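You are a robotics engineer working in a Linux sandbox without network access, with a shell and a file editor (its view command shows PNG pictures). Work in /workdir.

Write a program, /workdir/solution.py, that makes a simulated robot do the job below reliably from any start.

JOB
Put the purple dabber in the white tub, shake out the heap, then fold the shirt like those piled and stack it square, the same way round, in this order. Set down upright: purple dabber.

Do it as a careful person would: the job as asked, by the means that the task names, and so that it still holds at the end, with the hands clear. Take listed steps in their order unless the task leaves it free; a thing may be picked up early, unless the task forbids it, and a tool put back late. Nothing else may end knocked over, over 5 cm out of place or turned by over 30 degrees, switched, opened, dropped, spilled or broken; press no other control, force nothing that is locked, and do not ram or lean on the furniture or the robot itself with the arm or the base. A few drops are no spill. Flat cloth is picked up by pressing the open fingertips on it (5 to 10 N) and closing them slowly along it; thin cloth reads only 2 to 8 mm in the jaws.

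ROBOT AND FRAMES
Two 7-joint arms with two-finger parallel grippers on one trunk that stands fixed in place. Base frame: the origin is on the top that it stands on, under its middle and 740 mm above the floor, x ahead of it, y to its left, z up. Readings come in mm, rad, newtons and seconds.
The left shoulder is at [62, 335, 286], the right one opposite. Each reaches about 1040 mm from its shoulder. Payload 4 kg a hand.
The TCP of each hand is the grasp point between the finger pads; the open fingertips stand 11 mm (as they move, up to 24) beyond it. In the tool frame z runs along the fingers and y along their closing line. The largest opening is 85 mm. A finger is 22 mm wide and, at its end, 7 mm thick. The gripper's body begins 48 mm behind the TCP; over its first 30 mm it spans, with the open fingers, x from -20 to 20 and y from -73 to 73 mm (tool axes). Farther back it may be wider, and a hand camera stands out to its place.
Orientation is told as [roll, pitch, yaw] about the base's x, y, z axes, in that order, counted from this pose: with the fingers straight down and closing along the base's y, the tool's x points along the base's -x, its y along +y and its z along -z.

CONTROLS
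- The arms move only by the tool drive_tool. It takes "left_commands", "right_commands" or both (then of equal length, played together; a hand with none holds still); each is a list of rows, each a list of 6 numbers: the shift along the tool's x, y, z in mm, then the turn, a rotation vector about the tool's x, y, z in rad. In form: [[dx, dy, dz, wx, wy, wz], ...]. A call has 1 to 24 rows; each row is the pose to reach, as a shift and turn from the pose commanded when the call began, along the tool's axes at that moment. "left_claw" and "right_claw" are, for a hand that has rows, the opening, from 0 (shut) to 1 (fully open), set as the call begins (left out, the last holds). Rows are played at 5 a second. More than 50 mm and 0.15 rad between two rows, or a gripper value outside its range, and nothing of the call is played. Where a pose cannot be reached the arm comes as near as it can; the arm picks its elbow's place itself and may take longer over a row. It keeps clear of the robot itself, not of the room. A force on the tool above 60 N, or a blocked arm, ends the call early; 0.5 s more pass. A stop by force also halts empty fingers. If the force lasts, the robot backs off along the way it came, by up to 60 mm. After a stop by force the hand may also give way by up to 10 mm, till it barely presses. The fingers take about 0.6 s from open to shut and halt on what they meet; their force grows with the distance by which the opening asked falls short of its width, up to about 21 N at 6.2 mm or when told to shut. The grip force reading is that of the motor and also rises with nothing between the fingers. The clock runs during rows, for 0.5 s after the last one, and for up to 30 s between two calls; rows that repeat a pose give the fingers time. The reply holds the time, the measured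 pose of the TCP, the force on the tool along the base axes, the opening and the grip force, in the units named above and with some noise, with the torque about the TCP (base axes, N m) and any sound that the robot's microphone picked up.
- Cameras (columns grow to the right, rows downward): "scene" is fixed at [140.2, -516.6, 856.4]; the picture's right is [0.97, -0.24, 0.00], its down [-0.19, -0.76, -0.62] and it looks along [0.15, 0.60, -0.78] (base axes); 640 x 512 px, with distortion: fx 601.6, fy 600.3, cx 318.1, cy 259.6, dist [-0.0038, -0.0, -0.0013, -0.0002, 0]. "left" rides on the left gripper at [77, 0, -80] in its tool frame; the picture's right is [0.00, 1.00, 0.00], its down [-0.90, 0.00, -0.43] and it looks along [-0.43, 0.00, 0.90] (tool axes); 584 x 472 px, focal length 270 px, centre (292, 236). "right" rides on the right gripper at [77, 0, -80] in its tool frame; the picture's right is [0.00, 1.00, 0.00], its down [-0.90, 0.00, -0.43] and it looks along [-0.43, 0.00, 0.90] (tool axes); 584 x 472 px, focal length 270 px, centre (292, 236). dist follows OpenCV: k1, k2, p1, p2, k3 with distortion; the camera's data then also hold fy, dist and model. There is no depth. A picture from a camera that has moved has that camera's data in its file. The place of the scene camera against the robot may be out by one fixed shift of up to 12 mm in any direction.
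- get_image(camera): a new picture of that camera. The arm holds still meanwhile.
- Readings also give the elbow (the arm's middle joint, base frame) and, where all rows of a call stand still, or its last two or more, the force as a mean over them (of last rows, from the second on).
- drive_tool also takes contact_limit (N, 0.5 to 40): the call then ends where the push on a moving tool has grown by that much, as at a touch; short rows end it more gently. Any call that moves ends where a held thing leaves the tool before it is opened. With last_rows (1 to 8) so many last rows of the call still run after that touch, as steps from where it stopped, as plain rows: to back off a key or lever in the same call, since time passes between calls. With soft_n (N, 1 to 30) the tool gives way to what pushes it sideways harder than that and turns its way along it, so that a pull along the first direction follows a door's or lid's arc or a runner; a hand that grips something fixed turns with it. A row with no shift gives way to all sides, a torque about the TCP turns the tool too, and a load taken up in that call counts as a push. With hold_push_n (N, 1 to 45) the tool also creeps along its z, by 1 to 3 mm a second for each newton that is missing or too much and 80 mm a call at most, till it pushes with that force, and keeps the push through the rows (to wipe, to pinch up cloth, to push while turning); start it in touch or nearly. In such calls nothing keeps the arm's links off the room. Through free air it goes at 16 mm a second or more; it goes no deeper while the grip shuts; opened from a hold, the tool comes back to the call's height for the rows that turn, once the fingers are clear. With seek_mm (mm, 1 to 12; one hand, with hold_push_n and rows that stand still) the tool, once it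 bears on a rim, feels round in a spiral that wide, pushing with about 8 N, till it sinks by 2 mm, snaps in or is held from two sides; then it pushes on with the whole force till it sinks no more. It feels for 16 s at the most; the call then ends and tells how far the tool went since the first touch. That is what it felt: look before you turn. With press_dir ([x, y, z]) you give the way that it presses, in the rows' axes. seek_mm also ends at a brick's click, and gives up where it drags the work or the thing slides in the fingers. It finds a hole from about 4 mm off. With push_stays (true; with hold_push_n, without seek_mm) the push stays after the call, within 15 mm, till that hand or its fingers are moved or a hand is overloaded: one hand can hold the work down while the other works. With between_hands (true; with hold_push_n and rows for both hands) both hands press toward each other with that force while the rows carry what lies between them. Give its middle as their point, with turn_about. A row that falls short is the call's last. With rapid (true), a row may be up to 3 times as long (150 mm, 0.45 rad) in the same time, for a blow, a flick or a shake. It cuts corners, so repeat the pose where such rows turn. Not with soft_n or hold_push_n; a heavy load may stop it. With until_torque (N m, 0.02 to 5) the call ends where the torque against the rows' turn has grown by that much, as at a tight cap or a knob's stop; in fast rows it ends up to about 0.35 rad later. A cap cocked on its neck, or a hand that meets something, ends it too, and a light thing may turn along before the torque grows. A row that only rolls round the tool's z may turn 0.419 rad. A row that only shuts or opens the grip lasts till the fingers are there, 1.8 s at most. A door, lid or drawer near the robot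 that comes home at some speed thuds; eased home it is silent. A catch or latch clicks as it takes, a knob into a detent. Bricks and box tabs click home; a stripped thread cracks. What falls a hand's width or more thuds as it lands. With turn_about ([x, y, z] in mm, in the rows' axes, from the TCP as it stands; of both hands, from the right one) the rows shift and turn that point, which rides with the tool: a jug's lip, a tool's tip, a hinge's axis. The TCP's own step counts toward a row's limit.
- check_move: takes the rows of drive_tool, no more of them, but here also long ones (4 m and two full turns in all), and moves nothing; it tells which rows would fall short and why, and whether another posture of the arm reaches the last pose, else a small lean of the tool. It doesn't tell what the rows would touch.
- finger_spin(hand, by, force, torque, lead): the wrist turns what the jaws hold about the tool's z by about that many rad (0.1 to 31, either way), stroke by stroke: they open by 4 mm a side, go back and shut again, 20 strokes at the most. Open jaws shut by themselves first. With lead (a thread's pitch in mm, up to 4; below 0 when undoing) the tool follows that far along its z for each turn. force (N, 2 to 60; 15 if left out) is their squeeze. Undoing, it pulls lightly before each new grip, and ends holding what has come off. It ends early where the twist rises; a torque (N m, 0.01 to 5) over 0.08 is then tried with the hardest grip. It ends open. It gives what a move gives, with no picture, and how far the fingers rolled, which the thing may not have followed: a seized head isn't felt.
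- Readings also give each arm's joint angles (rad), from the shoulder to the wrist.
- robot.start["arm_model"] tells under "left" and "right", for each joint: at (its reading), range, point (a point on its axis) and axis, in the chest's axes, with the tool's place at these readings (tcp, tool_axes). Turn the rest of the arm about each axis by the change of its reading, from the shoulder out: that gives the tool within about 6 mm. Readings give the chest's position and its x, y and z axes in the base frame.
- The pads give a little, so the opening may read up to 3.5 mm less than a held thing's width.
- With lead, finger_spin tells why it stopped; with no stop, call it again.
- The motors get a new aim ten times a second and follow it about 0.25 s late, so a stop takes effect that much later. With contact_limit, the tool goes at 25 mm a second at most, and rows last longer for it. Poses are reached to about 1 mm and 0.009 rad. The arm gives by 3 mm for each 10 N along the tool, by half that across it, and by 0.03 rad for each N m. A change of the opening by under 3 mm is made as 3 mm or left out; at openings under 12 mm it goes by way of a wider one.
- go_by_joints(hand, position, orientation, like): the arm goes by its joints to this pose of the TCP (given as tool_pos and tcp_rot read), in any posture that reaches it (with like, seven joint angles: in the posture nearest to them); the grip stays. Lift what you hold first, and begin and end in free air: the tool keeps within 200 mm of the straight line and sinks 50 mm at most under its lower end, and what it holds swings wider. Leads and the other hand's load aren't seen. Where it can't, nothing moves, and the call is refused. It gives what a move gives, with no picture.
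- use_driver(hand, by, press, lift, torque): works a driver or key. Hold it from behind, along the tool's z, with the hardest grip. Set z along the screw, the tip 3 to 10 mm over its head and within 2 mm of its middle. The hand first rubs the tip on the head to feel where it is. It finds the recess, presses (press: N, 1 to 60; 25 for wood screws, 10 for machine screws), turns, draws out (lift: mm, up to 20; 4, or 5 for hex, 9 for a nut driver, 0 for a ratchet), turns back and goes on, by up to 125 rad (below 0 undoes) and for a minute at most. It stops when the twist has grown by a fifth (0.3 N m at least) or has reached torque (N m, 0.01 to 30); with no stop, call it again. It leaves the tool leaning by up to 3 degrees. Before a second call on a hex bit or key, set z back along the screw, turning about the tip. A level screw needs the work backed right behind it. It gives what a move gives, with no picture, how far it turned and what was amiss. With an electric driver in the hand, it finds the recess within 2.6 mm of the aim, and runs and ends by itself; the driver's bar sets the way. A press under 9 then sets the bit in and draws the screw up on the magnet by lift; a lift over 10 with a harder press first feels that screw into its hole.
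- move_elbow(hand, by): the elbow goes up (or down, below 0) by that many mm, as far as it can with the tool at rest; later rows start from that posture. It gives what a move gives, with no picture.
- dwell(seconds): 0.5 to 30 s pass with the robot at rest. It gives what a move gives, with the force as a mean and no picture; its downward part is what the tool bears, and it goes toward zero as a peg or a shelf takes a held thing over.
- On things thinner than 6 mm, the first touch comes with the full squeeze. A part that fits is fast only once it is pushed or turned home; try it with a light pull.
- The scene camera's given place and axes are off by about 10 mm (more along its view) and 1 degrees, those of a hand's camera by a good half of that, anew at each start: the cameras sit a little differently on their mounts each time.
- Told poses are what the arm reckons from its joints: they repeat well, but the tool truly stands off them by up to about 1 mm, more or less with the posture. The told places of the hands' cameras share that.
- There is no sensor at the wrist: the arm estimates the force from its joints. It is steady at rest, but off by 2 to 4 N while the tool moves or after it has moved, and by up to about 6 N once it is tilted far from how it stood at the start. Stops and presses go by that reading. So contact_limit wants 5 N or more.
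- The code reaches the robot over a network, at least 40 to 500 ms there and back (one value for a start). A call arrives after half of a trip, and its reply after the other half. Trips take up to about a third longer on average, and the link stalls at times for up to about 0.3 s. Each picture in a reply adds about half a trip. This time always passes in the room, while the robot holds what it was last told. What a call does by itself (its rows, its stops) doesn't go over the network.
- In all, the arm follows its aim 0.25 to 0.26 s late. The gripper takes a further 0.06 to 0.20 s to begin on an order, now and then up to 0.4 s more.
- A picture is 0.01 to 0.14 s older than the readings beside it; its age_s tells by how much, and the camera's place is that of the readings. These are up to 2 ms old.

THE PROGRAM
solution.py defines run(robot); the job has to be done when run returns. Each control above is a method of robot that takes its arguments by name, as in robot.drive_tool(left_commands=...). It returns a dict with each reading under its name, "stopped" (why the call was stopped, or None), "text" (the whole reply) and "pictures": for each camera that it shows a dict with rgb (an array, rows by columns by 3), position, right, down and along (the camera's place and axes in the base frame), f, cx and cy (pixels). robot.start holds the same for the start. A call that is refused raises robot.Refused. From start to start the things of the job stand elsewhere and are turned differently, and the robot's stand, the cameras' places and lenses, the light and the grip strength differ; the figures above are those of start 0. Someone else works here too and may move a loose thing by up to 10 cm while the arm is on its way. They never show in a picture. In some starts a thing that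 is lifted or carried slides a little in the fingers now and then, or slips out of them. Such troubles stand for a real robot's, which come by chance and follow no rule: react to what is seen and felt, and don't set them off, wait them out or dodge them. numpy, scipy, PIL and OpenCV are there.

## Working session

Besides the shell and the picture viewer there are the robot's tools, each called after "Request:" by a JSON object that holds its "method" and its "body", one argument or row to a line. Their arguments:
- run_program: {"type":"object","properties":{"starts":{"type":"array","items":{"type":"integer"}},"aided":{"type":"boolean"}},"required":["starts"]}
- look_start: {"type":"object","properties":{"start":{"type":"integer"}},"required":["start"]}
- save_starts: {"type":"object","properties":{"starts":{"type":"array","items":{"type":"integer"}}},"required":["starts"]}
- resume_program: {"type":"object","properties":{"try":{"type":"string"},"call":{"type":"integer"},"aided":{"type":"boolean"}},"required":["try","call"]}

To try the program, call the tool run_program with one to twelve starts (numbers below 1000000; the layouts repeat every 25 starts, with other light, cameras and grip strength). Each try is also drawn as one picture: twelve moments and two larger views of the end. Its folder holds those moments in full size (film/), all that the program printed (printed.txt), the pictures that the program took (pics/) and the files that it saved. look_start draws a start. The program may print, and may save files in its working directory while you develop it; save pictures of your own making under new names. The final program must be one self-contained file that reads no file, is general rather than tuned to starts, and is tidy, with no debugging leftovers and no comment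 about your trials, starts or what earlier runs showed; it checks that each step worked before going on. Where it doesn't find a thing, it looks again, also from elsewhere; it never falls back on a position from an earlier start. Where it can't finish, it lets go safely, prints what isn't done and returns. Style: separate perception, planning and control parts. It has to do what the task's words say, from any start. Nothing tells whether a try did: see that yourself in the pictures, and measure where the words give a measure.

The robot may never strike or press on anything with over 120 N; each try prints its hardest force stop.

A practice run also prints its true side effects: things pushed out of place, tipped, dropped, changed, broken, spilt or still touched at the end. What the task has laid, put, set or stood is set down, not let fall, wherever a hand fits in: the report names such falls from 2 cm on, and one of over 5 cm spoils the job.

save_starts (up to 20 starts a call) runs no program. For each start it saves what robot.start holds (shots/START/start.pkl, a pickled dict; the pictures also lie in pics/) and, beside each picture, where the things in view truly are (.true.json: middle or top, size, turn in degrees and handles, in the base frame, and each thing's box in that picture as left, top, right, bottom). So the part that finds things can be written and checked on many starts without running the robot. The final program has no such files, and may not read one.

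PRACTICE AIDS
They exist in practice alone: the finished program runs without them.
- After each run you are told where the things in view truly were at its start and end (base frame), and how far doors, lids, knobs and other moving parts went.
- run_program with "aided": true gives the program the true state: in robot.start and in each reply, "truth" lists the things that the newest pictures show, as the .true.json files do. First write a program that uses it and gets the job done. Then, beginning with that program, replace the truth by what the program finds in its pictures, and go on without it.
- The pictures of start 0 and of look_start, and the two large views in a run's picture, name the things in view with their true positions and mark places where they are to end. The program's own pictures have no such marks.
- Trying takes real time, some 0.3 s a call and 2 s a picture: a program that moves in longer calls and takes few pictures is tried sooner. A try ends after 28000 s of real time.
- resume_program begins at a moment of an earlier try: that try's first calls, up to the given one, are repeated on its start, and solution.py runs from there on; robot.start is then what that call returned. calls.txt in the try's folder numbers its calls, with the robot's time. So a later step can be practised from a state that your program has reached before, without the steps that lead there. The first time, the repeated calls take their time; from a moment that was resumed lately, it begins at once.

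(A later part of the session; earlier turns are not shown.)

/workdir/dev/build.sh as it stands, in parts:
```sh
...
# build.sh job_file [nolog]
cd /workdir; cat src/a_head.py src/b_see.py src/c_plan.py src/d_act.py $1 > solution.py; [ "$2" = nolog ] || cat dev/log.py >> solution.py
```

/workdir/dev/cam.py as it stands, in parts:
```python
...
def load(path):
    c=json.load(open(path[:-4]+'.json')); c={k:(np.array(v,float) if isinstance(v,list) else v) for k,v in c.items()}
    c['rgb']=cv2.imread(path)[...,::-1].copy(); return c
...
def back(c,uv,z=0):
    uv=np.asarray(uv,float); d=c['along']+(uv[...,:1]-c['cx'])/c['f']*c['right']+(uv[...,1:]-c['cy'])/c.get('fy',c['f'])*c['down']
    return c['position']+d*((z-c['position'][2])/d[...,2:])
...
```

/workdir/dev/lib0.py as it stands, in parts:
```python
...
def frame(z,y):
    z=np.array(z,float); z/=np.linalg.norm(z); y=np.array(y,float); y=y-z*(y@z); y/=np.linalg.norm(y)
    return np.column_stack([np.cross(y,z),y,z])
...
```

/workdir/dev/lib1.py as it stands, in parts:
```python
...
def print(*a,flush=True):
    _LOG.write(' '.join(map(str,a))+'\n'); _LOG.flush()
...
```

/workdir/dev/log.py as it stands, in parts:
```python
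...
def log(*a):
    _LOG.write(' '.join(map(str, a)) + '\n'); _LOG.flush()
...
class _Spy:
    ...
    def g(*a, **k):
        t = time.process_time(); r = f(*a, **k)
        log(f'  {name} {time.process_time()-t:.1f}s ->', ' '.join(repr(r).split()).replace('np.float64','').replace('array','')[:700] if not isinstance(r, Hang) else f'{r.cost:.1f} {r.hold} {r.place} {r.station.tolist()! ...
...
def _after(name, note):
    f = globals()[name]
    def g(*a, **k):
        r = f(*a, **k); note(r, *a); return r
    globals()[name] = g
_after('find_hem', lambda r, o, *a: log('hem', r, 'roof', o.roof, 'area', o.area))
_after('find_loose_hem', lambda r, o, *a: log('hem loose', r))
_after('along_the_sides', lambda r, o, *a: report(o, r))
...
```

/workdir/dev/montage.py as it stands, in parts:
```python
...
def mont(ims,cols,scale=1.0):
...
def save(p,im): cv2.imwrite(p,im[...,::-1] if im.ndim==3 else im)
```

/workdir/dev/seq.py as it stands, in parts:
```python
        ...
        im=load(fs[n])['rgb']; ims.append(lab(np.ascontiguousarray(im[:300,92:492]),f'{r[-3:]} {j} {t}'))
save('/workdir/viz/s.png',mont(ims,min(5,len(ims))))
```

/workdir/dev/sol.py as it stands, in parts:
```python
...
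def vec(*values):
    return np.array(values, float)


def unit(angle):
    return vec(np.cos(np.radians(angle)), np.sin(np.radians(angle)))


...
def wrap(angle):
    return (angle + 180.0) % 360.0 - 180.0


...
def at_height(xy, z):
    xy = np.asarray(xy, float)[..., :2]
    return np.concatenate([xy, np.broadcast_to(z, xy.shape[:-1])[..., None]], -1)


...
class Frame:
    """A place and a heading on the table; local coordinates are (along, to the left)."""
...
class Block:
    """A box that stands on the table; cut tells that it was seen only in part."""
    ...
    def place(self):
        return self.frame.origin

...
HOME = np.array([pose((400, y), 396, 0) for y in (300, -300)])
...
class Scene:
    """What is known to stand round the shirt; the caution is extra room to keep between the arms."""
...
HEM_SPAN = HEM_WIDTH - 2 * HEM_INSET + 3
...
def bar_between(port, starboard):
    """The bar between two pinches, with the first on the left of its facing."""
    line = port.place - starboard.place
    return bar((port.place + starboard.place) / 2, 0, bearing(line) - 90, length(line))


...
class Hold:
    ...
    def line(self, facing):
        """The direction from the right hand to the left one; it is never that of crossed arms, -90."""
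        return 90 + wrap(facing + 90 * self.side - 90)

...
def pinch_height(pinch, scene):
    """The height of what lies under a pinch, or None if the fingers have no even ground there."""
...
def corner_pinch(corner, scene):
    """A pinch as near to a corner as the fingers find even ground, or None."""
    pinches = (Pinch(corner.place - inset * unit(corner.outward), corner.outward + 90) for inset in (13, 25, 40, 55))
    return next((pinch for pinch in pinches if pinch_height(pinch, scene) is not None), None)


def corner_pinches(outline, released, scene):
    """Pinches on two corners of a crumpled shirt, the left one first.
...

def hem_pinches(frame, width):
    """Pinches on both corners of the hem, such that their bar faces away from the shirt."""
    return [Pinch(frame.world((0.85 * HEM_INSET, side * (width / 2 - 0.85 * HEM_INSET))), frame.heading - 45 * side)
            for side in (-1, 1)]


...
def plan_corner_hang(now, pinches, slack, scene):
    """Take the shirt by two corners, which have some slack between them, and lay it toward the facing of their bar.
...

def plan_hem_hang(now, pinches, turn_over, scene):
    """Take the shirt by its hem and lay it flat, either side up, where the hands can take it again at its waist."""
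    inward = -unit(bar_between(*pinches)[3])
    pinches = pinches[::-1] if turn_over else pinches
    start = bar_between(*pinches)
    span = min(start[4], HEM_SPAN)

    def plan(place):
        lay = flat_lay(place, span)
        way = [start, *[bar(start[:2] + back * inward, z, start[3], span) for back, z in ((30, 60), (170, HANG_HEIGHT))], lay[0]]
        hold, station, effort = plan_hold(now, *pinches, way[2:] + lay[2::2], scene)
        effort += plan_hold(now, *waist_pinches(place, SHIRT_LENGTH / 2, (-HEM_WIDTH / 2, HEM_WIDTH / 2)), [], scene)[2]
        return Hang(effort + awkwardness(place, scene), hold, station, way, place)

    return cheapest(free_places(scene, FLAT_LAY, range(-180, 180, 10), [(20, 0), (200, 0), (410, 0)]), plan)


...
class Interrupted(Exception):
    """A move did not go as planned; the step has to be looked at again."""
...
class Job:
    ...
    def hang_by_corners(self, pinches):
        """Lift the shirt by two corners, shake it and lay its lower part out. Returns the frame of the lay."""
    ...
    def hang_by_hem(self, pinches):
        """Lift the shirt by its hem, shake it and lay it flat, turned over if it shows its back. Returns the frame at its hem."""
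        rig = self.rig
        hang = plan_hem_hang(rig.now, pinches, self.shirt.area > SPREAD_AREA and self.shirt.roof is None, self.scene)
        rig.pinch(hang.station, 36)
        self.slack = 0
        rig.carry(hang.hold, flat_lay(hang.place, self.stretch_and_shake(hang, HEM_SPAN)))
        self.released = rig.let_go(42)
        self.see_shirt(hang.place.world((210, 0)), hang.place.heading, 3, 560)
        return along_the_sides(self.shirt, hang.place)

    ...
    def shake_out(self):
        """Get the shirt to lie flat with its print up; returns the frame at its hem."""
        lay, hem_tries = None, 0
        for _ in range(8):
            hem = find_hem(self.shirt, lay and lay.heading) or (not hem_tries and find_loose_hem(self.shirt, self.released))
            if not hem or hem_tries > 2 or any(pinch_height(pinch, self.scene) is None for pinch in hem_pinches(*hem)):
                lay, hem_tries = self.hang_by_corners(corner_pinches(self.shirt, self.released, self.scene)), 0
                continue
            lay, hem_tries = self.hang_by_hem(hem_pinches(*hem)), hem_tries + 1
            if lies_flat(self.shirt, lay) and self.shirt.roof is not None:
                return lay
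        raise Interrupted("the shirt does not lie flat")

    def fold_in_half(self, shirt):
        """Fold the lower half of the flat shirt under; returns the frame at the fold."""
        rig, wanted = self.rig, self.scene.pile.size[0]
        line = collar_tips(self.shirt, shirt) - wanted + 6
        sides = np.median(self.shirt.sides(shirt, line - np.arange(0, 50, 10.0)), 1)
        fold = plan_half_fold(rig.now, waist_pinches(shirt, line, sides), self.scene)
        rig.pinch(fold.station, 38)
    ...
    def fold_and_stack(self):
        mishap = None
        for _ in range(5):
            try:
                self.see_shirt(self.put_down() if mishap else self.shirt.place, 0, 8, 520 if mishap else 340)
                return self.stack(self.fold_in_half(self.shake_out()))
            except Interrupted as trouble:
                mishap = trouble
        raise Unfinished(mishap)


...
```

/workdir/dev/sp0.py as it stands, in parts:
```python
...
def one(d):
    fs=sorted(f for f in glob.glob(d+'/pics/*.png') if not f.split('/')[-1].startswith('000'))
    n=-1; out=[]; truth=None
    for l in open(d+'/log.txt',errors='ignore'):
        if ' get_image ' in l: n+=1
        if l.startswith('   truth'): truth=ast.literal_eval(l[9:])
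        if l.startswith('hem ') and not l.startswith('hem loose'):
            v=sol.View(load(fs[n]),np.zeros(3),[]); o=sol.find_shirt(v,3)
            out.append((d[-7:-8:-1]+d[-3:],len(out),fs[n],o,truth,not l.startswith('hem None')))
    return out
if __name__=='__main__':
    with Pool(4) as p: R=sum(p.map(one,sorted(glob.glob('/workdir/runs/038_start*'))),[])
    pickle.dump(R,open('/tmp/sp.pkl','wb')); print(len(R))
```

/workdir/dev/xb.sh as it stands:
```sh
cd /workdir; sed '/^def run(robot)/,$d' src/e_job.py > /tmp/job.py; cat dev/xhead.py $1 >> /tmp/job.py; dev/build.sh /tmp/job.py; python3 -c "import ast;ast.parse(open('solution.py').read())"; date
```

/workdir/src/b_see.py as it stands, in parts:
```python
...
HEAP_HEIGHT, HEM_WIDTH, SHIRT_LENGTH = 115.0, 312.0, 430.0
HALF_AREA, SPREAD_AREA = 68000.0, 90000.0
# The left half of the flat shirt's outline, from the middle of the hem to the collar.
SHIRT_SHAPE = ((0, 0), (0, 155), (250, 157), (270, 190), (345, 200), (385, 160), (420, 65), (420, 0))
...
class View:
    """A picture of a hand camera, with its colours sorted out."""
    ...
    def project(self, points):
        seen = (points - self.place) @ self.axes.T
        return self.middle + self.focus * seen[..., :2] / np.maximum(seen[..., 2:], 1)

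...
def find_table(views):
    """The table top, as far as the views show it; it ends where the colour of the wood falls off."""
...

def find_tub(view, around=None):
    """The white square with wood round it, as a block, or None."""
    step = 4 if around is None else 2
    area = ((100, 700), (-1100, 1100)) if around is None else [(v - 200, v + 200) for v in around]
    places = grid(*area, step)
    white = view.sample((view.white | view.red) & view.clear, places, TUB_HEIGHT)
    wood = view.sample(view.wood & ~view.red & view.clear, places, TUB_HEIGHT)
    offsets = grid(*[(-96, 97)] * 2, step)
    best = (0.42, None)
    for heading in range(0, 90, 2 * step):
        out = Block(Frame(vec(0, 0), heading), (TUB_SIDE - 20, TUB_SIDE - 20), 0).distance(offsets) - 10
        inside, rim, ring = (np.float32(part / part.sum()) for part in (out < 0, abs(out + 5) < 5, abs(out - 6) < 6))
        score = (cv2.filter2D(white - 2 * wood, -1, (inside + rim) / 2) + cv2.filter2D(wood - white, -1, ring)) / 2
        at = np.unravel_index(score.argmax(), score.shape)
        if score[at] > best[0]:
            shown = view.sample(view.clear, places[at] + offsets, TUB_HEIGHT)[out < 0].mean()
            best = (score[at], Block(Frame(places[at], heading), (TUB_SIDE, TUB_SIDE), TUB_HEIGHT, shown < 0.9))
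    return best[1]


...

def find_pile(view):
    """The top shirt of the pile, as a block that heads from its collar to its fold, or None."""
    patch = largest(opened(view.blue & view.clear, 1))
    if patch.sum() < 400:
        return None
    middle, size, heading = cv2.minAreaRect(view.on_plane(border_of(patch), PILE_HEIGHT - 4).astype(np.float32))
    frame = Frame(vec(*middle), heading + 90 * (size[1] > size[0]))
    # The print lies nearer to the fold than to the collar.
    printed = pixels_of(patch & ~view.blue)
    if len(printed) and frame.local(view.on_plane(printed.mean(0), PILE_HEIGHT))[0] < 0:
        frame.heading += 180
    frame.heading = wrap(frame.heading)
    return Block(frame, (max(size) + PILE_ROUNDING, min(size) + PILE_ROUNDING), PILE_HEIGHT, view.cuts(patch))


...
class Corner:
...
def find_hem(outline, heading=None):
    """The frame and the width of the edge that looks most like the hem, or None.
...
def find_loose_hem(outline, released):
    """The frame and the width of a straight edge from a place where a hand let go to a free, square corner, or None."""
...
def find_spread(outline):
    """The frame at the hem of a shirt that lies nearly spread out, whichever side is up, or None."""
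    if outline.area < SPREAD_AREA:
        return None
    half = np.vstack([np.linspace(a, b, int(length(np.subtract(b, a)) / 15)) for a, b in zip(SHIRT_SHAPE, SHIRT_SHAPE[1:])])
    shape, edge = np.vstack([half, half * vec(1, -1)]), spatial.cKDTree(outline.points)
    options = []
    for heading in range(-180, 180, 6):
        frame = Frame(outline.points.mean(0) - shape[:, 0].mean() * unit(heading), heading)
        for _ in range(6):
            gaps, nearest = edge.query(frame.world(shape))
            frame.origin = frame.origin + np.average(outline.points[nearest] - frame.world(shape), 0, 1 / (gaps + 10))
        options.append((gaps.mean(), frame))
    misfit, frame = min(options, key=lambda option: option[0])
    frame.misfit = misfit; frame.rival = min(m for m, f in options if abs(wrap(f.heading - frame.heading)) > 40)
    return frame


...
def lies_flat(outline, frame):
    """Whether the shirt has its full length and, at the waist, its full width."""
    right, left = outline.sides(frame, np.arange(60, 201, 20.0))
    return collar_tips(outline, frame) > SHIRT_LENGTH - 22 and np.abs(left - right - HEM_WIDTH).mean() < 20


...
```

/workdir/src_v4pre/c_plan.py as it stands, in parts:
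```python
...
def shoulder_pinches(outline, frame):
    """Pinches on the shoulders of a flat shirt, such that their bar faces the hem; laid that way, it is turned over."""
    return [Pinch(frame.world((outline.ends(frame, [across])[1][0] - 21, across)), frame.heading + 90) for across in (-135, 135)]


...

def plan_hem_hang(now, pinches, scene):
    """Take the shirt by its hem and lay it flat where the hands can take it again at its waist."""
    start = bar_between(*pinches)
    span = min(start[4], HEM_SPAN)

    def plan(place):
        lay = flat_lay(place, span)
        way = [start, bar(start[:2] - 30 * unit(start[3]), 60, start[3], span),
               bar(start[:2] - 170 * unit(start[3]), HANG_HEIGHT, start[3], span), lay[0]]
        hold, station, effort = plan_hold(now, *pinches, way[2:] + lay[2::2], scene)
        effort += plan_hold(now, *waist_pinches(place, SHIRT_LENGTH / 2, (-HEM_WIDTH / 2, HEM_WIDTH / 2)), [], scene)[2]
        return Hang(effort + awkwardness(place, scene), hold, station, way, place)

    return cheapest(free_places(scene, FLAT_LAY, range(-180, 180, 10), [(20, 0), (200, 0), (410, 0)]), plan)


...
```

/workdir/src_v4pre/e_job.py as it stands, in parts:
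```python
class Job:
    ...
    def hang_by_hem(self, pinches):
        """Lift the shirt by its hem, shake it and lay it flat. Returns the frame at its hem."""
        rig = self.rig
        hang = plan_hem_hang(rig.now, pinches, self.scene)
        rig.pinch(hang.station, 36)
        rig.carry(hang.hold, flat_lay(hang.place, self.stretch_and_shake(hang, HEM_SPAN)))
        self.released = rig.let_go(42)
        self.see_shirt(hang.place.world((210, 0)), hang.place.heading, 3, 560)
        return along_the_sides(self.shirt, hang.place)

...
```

```bash
cd /workdir; python3 - <<'E'
def sub(path, a, b):
    s=open(path).read(); assert s.count(a)==1,(path,a,s.count(a))
    open(path,'w').write(s.replace(a,b))
sub('src/b_see.py','''    if outline.area < SPREAD_AREA:
        return None
    half = np.vstack(''','''    half = np.vstack(''')
sub('src/b_see.py','''    frame.misfit = misfit; frame.rival = min(m for m, f in options if abs(wrap(f.heading - frame.heading)) > 40)
    return frame
''','''    return frame if misfit < 26 else None
''')
sub('src/b_see.py','HALF_AREA, SPREAD_AREA = 68000.0, 90000.0\n','HALF_AREA = 68000.0\n')
sub('src/c_plan.py','''def hem_pinches(frame, width):''','''def shoulder_pinches(outline, spread, scene):
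    """Pinches on the shoulders of a spread shirt, or None. They are in the order that lays it with its print up."""
    directions = spread.heading + vec(50, -50) * (-1 if outline.roof is None else 1)
    pinches = [corner_pinch(Corner(outline.points[np.argmax(outline.points @ unit(way))], way, 90), scene) for way in directions]
    return pinches if all(pinches) else None


def hem_pinches(frame, width):''')
sub('src/c_plan.py','''def plan_hem_hang(now, pinches, turn_over, scene):
    """Take the shirt by its hem and lay it flat, either side up, where the hands can take it again at its waist."""
    inward = -unit(bar_between(*pinches)[3])
    pinches = pinches[::-1] if turn_over else pinches
    start = bar_between(*pinches)
    span = min(start[4], HEM_SPAN)
''','''def plan_hem_hang(now, pinches, scene):
    """Take the shirt by its hem and lay it flat where the hands can take it again at its waist."""
    start = bar_between(*pinches)
    span, inward = min(start[4], HEM_SPAN), -unit(start[3])
''')
sub('src/e_job.py','''        """Lift the shirt by its hem, shake it and lay it flat, turned over if it shows its back. Returns the frame at its hem."""
        rig = self.rig
        hang = plan_hem_hang(rig.now, pinches, self.shirt.area > SPREAD_AREA and self.shirt.roof is None, self.scene)
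''','''        """Lift the shirt by its hem, shake it and lay it flat. Returns the frame at its hem."""
        rig = self.rig
        hang = plan_hem_hang(rig.now, pinches, self.scene)
''')
sub('src/e_job.py','''        """Get the shirt to lie flat with its print up; returns the frame at its hem."""
        lay, hem_tries = None, 0
        for _ in range(8):
            hem = find_hem(self.shirt, lay and lay.heading) or (not hem_tries and find_loose_hem(self.shirt, self.released))
            if not hem or hem_tries > 2 or any(pinch_height(pinch, self.scene) is None for pinch in hem_pinches(*hem)):
                lay, hem_tries = self.hang_by_corners(corner_pinches(self.shirt, self.released, self.scene)), 0
                continue
            lay, hem_tries = self.hang_by_hem(hem_pinches(*hem)), hem_tries + 1
            if lies_flat(self.shirt, lay) and self.shirt.roof is not None:
                return lay
        raise Interrupted("the shirt does not lie flat")
''','''        """Get the shirt to lie flat with its print up; returns the frame at its hem.

        It is hung by other corners till its hem lies open, and then by the hem.
        """
        scene, lay, hem_tries = self.scene, None, 0
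        for _ in range(12):
            shirt, spread = self.shirt, find_spread(self.shirt)
            hem = find_hem(shirt, lay and lay.heading) or (not hem_tries and not spread and find_loose_hem(shirt, self.released))
            shows_back = spread and shirt.roof is None
            if hem and hem_tries < 2 and not shows_back and all(pinch_height(pinch, scene) is not None for pinch in hem_pinches(*hem)):
                lay, hem_tries = self.hang_by_hem(hem_pinches(*hem)), hem_tries + 1
                if lies_flat(self.shirt, lay) and self.shirt.roof is not None:
                    return lay
            else:
                pinches = spread and shoulder_pinches(shirt, spread, scene) or corner_pinches(shirt, self.released, scene)
                lay, hem_tries = self.hang_by_corners(pinches), 0
        raise Interrupted("the shirt does not lie flat")
''')
sub('src/e_job.py','        for _ in range(5):\n            try:\n                self.see_shirt','        for _ in range(4):\n            try:\n                self.see_shirt')
s=open('dev/log.py').read()
s=s.replace("_after('find_loose_hem'","_after('shoulder_pinches', lambda r, o, *a: log('hem loose SHOULDERS', r))\n_after('find_loose_hem'")
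open('dev/log.py','w').write(s)
E
bash dev/build.sh src/e_job.py nolog; cp solution.py dev/sol.py; cd dev; cat > sp2.py <<'E'
import pickle,numpy as np,sol,time,re,cv2
from sol import *
from cam import load; from montage import *
from multiprocessing import Pool
R=pickle.load(open('/tmp/sp.pkl','rb'))
def scene_of(f):
    d=f.rsplit('/',2)[0]; L=open(d+'/log.txt',errors='ignore').read()
    num=lambda s:[float(x) for x in re.findall(r'-?\d+\.?\d*',s.replace('float64',''))]
    tub=num([l for l in L.split('\n') if 'find_tub' in l and 'Block' in l][0].split('->')[1]); pile=num([l for l in L.split('\n') if 'find_pile' in l and 'Block' in l][0].split('->')[1])
    import glob
    fs=sorted(g for g in glob.glob(d+'/pics/*.png') if not g.split('/')[-1].startswith('000'))[:2]
    return Scene(find_table([View(load(g),np.zeros(3),[]) for g in fs]),Block(Frame(vec(*tub[:2]),tub[2]),(115,115),40),None,Block(Frame(vec(*pile[:2]),pile[2]),(229,189),46))
def one(r):
    name,j,f,o,t,hem=r; fr=find_spread(o)
    if fr is None: return
    sc=scene_of(f); p=shoulder_pinches(o,fr,sc)
    if p is None: return f'{name} {j} no pinches',None
    t0=time.time(); h=plan_corner_hang(HOME,p,0,sc)
    v=View(load(f),np.zeros(3),[]); im=v.rgb.copy()
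    for q,c in zip(p,((255,0,0),(0,0,255))): cv2.line(im,*[tuple(int(x) for x in v.project(at_height(q.place+s*unit(q.jaws),3))) for s in (-21,21)],c,3)
    return f'{name} {j} a={o.area/1000:.0f} heading {fr.heading} roof {o.roof is not None} span {bar_between(*p)[4]:.0f} -> cost {h.cost:.0f} lay {h.place.origin} {wrap(h.place.heading):.0f} {time.time()-t0:.1f}s', lab(cv2.resize(im[:300,92:492],None,fx=.62,fy=.62),f'{name[1:]} {j}')
if __name__=='__main__':
    with Pool(4) as p: out=[x for x in p.map(one,R) if x]
    print('\n'.join(x[0] for x in out)); save('/workdir/viz/s.png',mont([x[1] for x in out if x[1] is not None],8))
E
OMP_NUM_THREADS=1 python3 sp2.py
```

```text
t120 5 a=135 heading -156 roof False span 340 -> cost 7 lay [280. 260.] -75 4.1s
t120 6 a=117 heading -78 roof True span 377 -> cost 6 lay [280. 260.] -75 5.1s
t120 16 a=131 heading -156 roof False span 361 -> cost 7 lay [280. 260.] -75 4.9s
t120 17 a=118 heading -84 roof True span 388 -> cost 10 lay [280. 260.] -75 4.5s
t135 2 a=124 heading 90 roof False span 415 -> cost 6 lay [ 470. -170.] -165 5.5s
t138 2 a=120 heading -156 roof False span 419 -> cost 29 lay [380.   0.] 90 6.2s
t138 11 a=133 heading 42 roof False span 402 -> cost 19 lay [440.  30.] 150 4.8s
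t138 12 a=117 heading -42 roof False span 364 -> cost 16 lay [400. -20.] 135 4.7s
t138 13 a=106 heading -12 roof False span 260 -> cost 16 lay [440.  30.] 150 3.7s
t138 14 a=119 heading 6 roof False span 246 -> cost 16 lay [400. -20.] 135 4.8s
t138 16 a=123 heading 42 roof False span 312 -> cost 17 lay [400. -20.] 135 4.0s
t138 18 a=132 heading 42 roof False span 365 -> cost 18 lay [440.  30.] 150 4.2s
t138 19 a=109 heading -162 roof True span 322 -> cost 16 lay [400. -20.] 135 3.4s
t138 21 a=131 heading 36 roof False span 336 -> cost 17 lay [440.  30.] 150 6.1s
t138 22 a=108 heading -156 roof True span 392 -> cost 17 lay [400. -20.] 135 5.7s
t138 24 a=122 heading 48 roof False span 353 -> cost 18 lay [440.  30.] 150 5.5s
t138 26 a=140 heading -36 roof False span 403 -> cost 16 lay [400. -20.] 135 4.2s
t138 28 a=130 heading 42 roof False span 375 -> cost 19 lay [400. -20.] 135 5.6s
t138 29 a=109 heading 126 roof True span 307 -> cost 16 lay [400. -20.] 135 3.4s
t138 31 a=124 heading 42 roof False span 352 -> cost 17 lay [440.  30.] 150 3.1s
t138 34 a=116 heading 42 roof True span 308 -> cost 13 lay [150. 230.] -45 3.1s
t139 6 a=133 heading 90 roof False span 375 -> cost 4 lay [460.  20.] -180 3.7s
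t139 7 a=113 heading -78 roof True span 384 -> cost 10 lay [270. 230.] -90 3.1s
t139 8 a=111 heading -72 roof True span 380 -> cost 9 lay [270. 230.] -90 4.7s
t139 15 a=120 heading 90 roof True span 284 -> cost 8 lay [430. -10.] 165 4.4s
t139 20 a=108 heading 90 roof True span 234 -> cost 3 lay [460.  20.] -180 4.3s
t139 26 a=134 heading 90 roof False span 365 -> cost 4 lay [460.  20.] -180 4.4s
t139 28 a=133 heading 12 roof False span 401 -> cost 3 lay [460.  20.] -180 2.2s
t139 32 a=121 heading 12 roof True span 317 -> cost 14 lay [ 270. -120.] 90 5.1s
t139 33 a=104 heading 90 roof False span 349 -> cost 7 lay [420.  60.] -165 3.6s
t140 2 a=103 heading 48 roof True span 289 -> cost 6 lay [200. 160.] -45 6.1s
t141 4 a=133 heading 72 roof True span 448 -> cost 6 lay [170.  30.] 0 5.0s
t142 4 a=143 heading 0 roof False span 383 -> cost 3 lay [510.  40.] -165 5.6s
t142 5 a=116 heading -174 roof True span 392 -> cost 3 lay [510.  40.] -165 5.0s
t142 6 a=125 heading -180 roof True span 361 -> cost 3 lay [510.  40.] -165 4.6s
t142 16 a=116 heading 96 roof False span 288 -> cost 2 lay [180.  40.] -15 6.9s
t142 17 a=120 heading -162 roof False span 300 -> cost 3 lay [180.  40.] -15 5.9s
t142 18 a=117 heading -108 roof True span 321 -> cost 3 lay [510.  40.] -165 5.9s
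t142 19 a=113 heading -96 roof True span 360 -> cost 3 lay [510.  40.] -165 5.7s
t143 4 a=128 heading 0 roof False span 340 -> cost 2 lay [510.   0.] -165 6.0s
t143 5 a=107 heading -180 roof True span 361 -> cost 2 lay [510.   0.] -165 4.9s
t143 6 a=131 heading 174 roof True span 349 -> cost 2 lay [510.   0.] -165 5.5s
t143 15 a=102 heading 60 roof True span 270 -> cost 5 lay [ 170. -100.] 15 9.9s
t144 10 a=130 heading 0 roof False span 336 -> cost 2 lay [510.  10.] -165 7.9s
t144 14 a=137 heading 0 roof False span 343 -> cost 2 lay [510.  10.] -165 2.9s
t144 15 a=123 heading -180 roof True span 444 -> cost 2 lay [510.  10.] -165 2.4s
t144 16 a=123 heading -180 roof True span 336 -> cost 2 lay [510.  10.] -165 2.0s
t144 17 a=123 heading -180 roof True span 342 -> cost 2 lay [510.  10.] -165 2.2s
t144 18 a=121 heading -174 roof True span 341 -> cost 2 lay [510.  10.] -165 2.3s
```

View /workdir/viz/s.png

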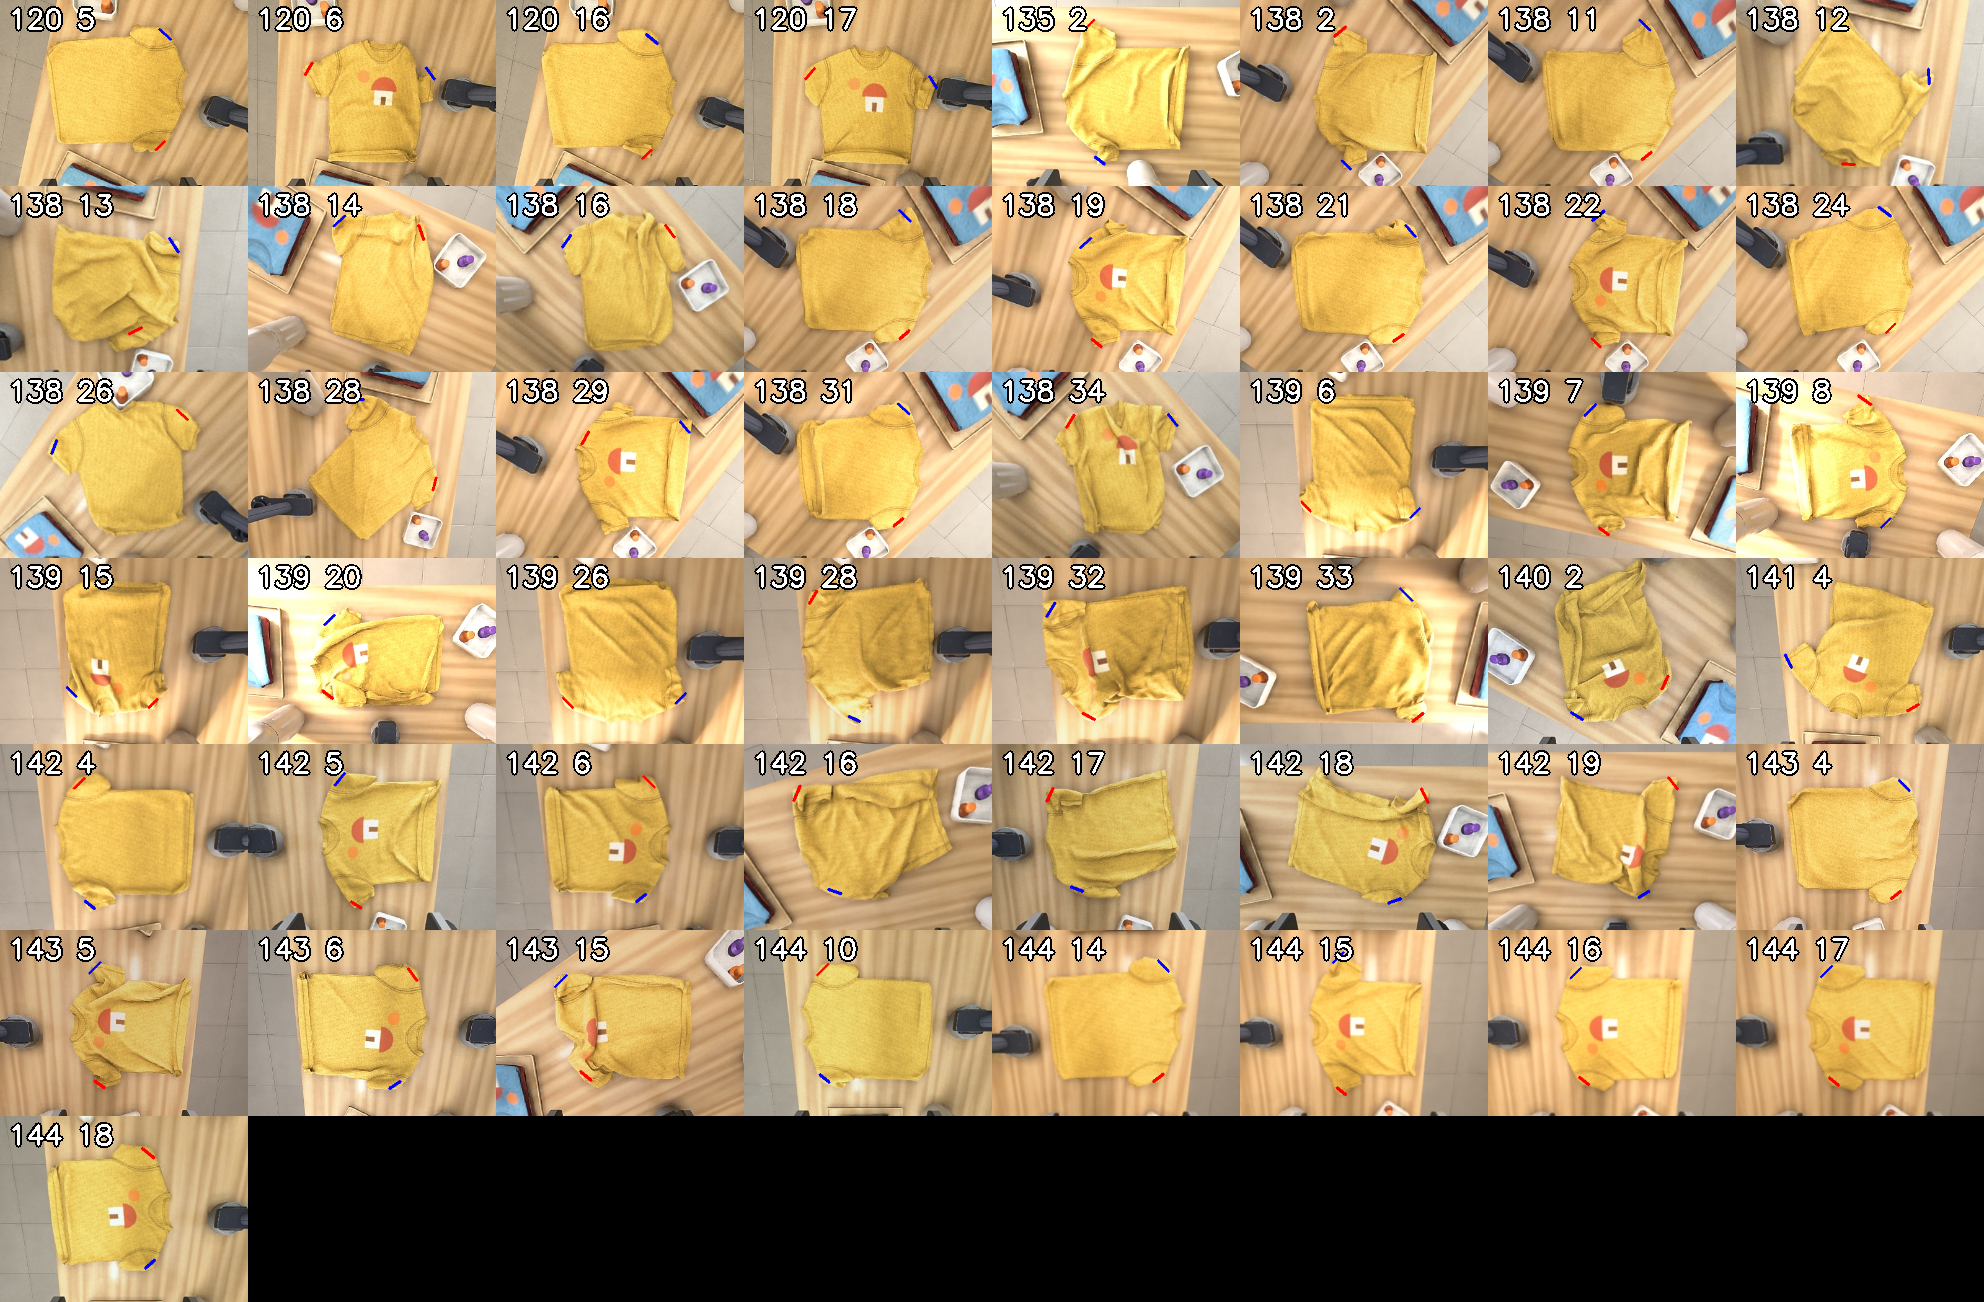

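```bash
cd /workdir && wc -l src/*.py solution.py && ls dev && cat dev/build.sh && cat dev/xb.sh && cat dev/x7.py
```

```text
   201 src/a_head.py
   391 src/b_see.py
   543 src/c_plan.py
   196 src/d_act.py
   282 src/e_job.py
  1613 solution.py
  3226 total
build.sh
c1.py
c2.py
c3.py
c4.py
c5.py
cam.py
crop.py
cs.py
cs2.py
cs3.py
d1.py
d2.py
d3.py
d4.py
d5.py
d6.py
d7.py
db.py
db2.py
dl.sh
dry.py
ds.py
e1.py
e10.py
e11.py
e12.py
e13.py
e14.py
e15.py
e16.py
e17.py
e2.py
e3.py
e4.py
e5.py
e6.py
e7.py
e8.py
e9.py
endv.py
fake.py
fin.py
h1.py
hm.py
k1.py
k2.py
k3.py
k4.py
last.py
lay.py
lg.sh
lib0.py
lib1.py
log.py
m1.py
m2.py
montage.py
ov.py
p1.py
p2.py
p3.py
pat.py
pk.py
r1.py
r2.py
r3.py
rc.py
room.py
row.py
seq.py
show.py
sim.py
simall.sh
sl.py
sm.sh
sol.py
sp0.py
sp1.py
sp2.py
st.py
st2.py
st3.py
st4.py
st5.py
sv.py
t1.py
t2.py
t3.py
ten.py
top.py
tr.py
x1.py
x2.py
x3.py
x4.py
x5.py
x6.py
x7.py
xb.sh
xhead.py
#!/bin/bash
# build.sh job_file [nolog]
cd /workdir; cat src/a_head.py src/b_see.py src/c_plan.py src/d_act.py $1 > solution.py; [ "$2" = nolog ] || cat dev/log.py >> solution.py
cd /workdir; sed '/^def run(robot)/,$d' src/e_job.py > /tmp/job.py; cat dev/xhead.py $1 >> /tmp/job.py; dev/build.sh /tmp/job.py; python3 -c "import ast;ast.parse(open('solution.py').read())"; date


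KINDS = {(415, -404): 2, (445, -89): 10, (329, -282): 5, (448, -219): 0, (479, -259): 3, (389, -314): 4, (347, -353): 6, (441, -332): 7,
         (459, -176): 8, (332, -339): 9, (432, -250): 1, (396, -623): 11}
WHEN = {0: ('hang_by_corners', 0, 0), 1: ('hang_by_corners', 1, 130), 2: ('hang_by_hem', 1, 60), 3: ('hang_by_hem', 0, 0), 4: ('hang_by_hem', -1, 235),
        5: ('fold_in_half', 1, 200), 6: ('fold_in_half', -1, 125), 7: ('stack', 1, 220), 8: ('stack', -1, 200), 9: ('hang_by_hem', 0, 0)}


def run(robot):
    global plan_hem_hang
    job = Job(robot); rig, scene = job.rig, job.scene
    job.survey(); job.put_dabber_in_tub()
    kind = KINDS[min(KINDS, key=lambda p: length(scene.tub.place - p))]; log('trouble KIND', kind)
    plain, armed, planner = rig.drive, [True], plan_hem_hang

    def turned(now, pinches, turn_over, scene):
        first, armed[0] = armed[0], False
        return planner(now, pinches, turn_over or first, scene)

    def drive(stations, opening=None, step=45.0, **options):
        phase, way, z = WHEN[kind]
        if not (armed[0] and rig.holding().all() and phase in [f.name for f in traceback.extract_stack()]):
            return plain(stations, opening, step, **options)
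        if way == 0:
            plain(stations, opening, step, **options)
            if not options.get('rapid'): return False
        else:
            rows = rig.rows_to(stations, step); zs = np.r_[rig.now[0, 2], rows[:, 0, 2]]
            hit = np.flatnonzero((way * (zs[1:] - z) >= 0) & (way * (zs[:-1] - z) < 0))
            if not len(hit): return plain(stations, opening, step, **options)
            plain(rows[:hit[0] + 1], opening, step, **options)
        armed[0] = False
        wide = np.zeros(2); wide[kind % 2] = 30
        log('trouble FORCED', kind); plain([rig.now] * 3, wide + 30 * (kind == 9)); plain([rig.now] * 3, 0)
        raise Interrupted('forced: left the tool')

    if kind >= 10: plan_hem_hang = turned
    else: rig.drive = drive
    try: job.fold_and_stack()
    except Unfinished as e: log('trouble final', e)
    rig.go_home()
```

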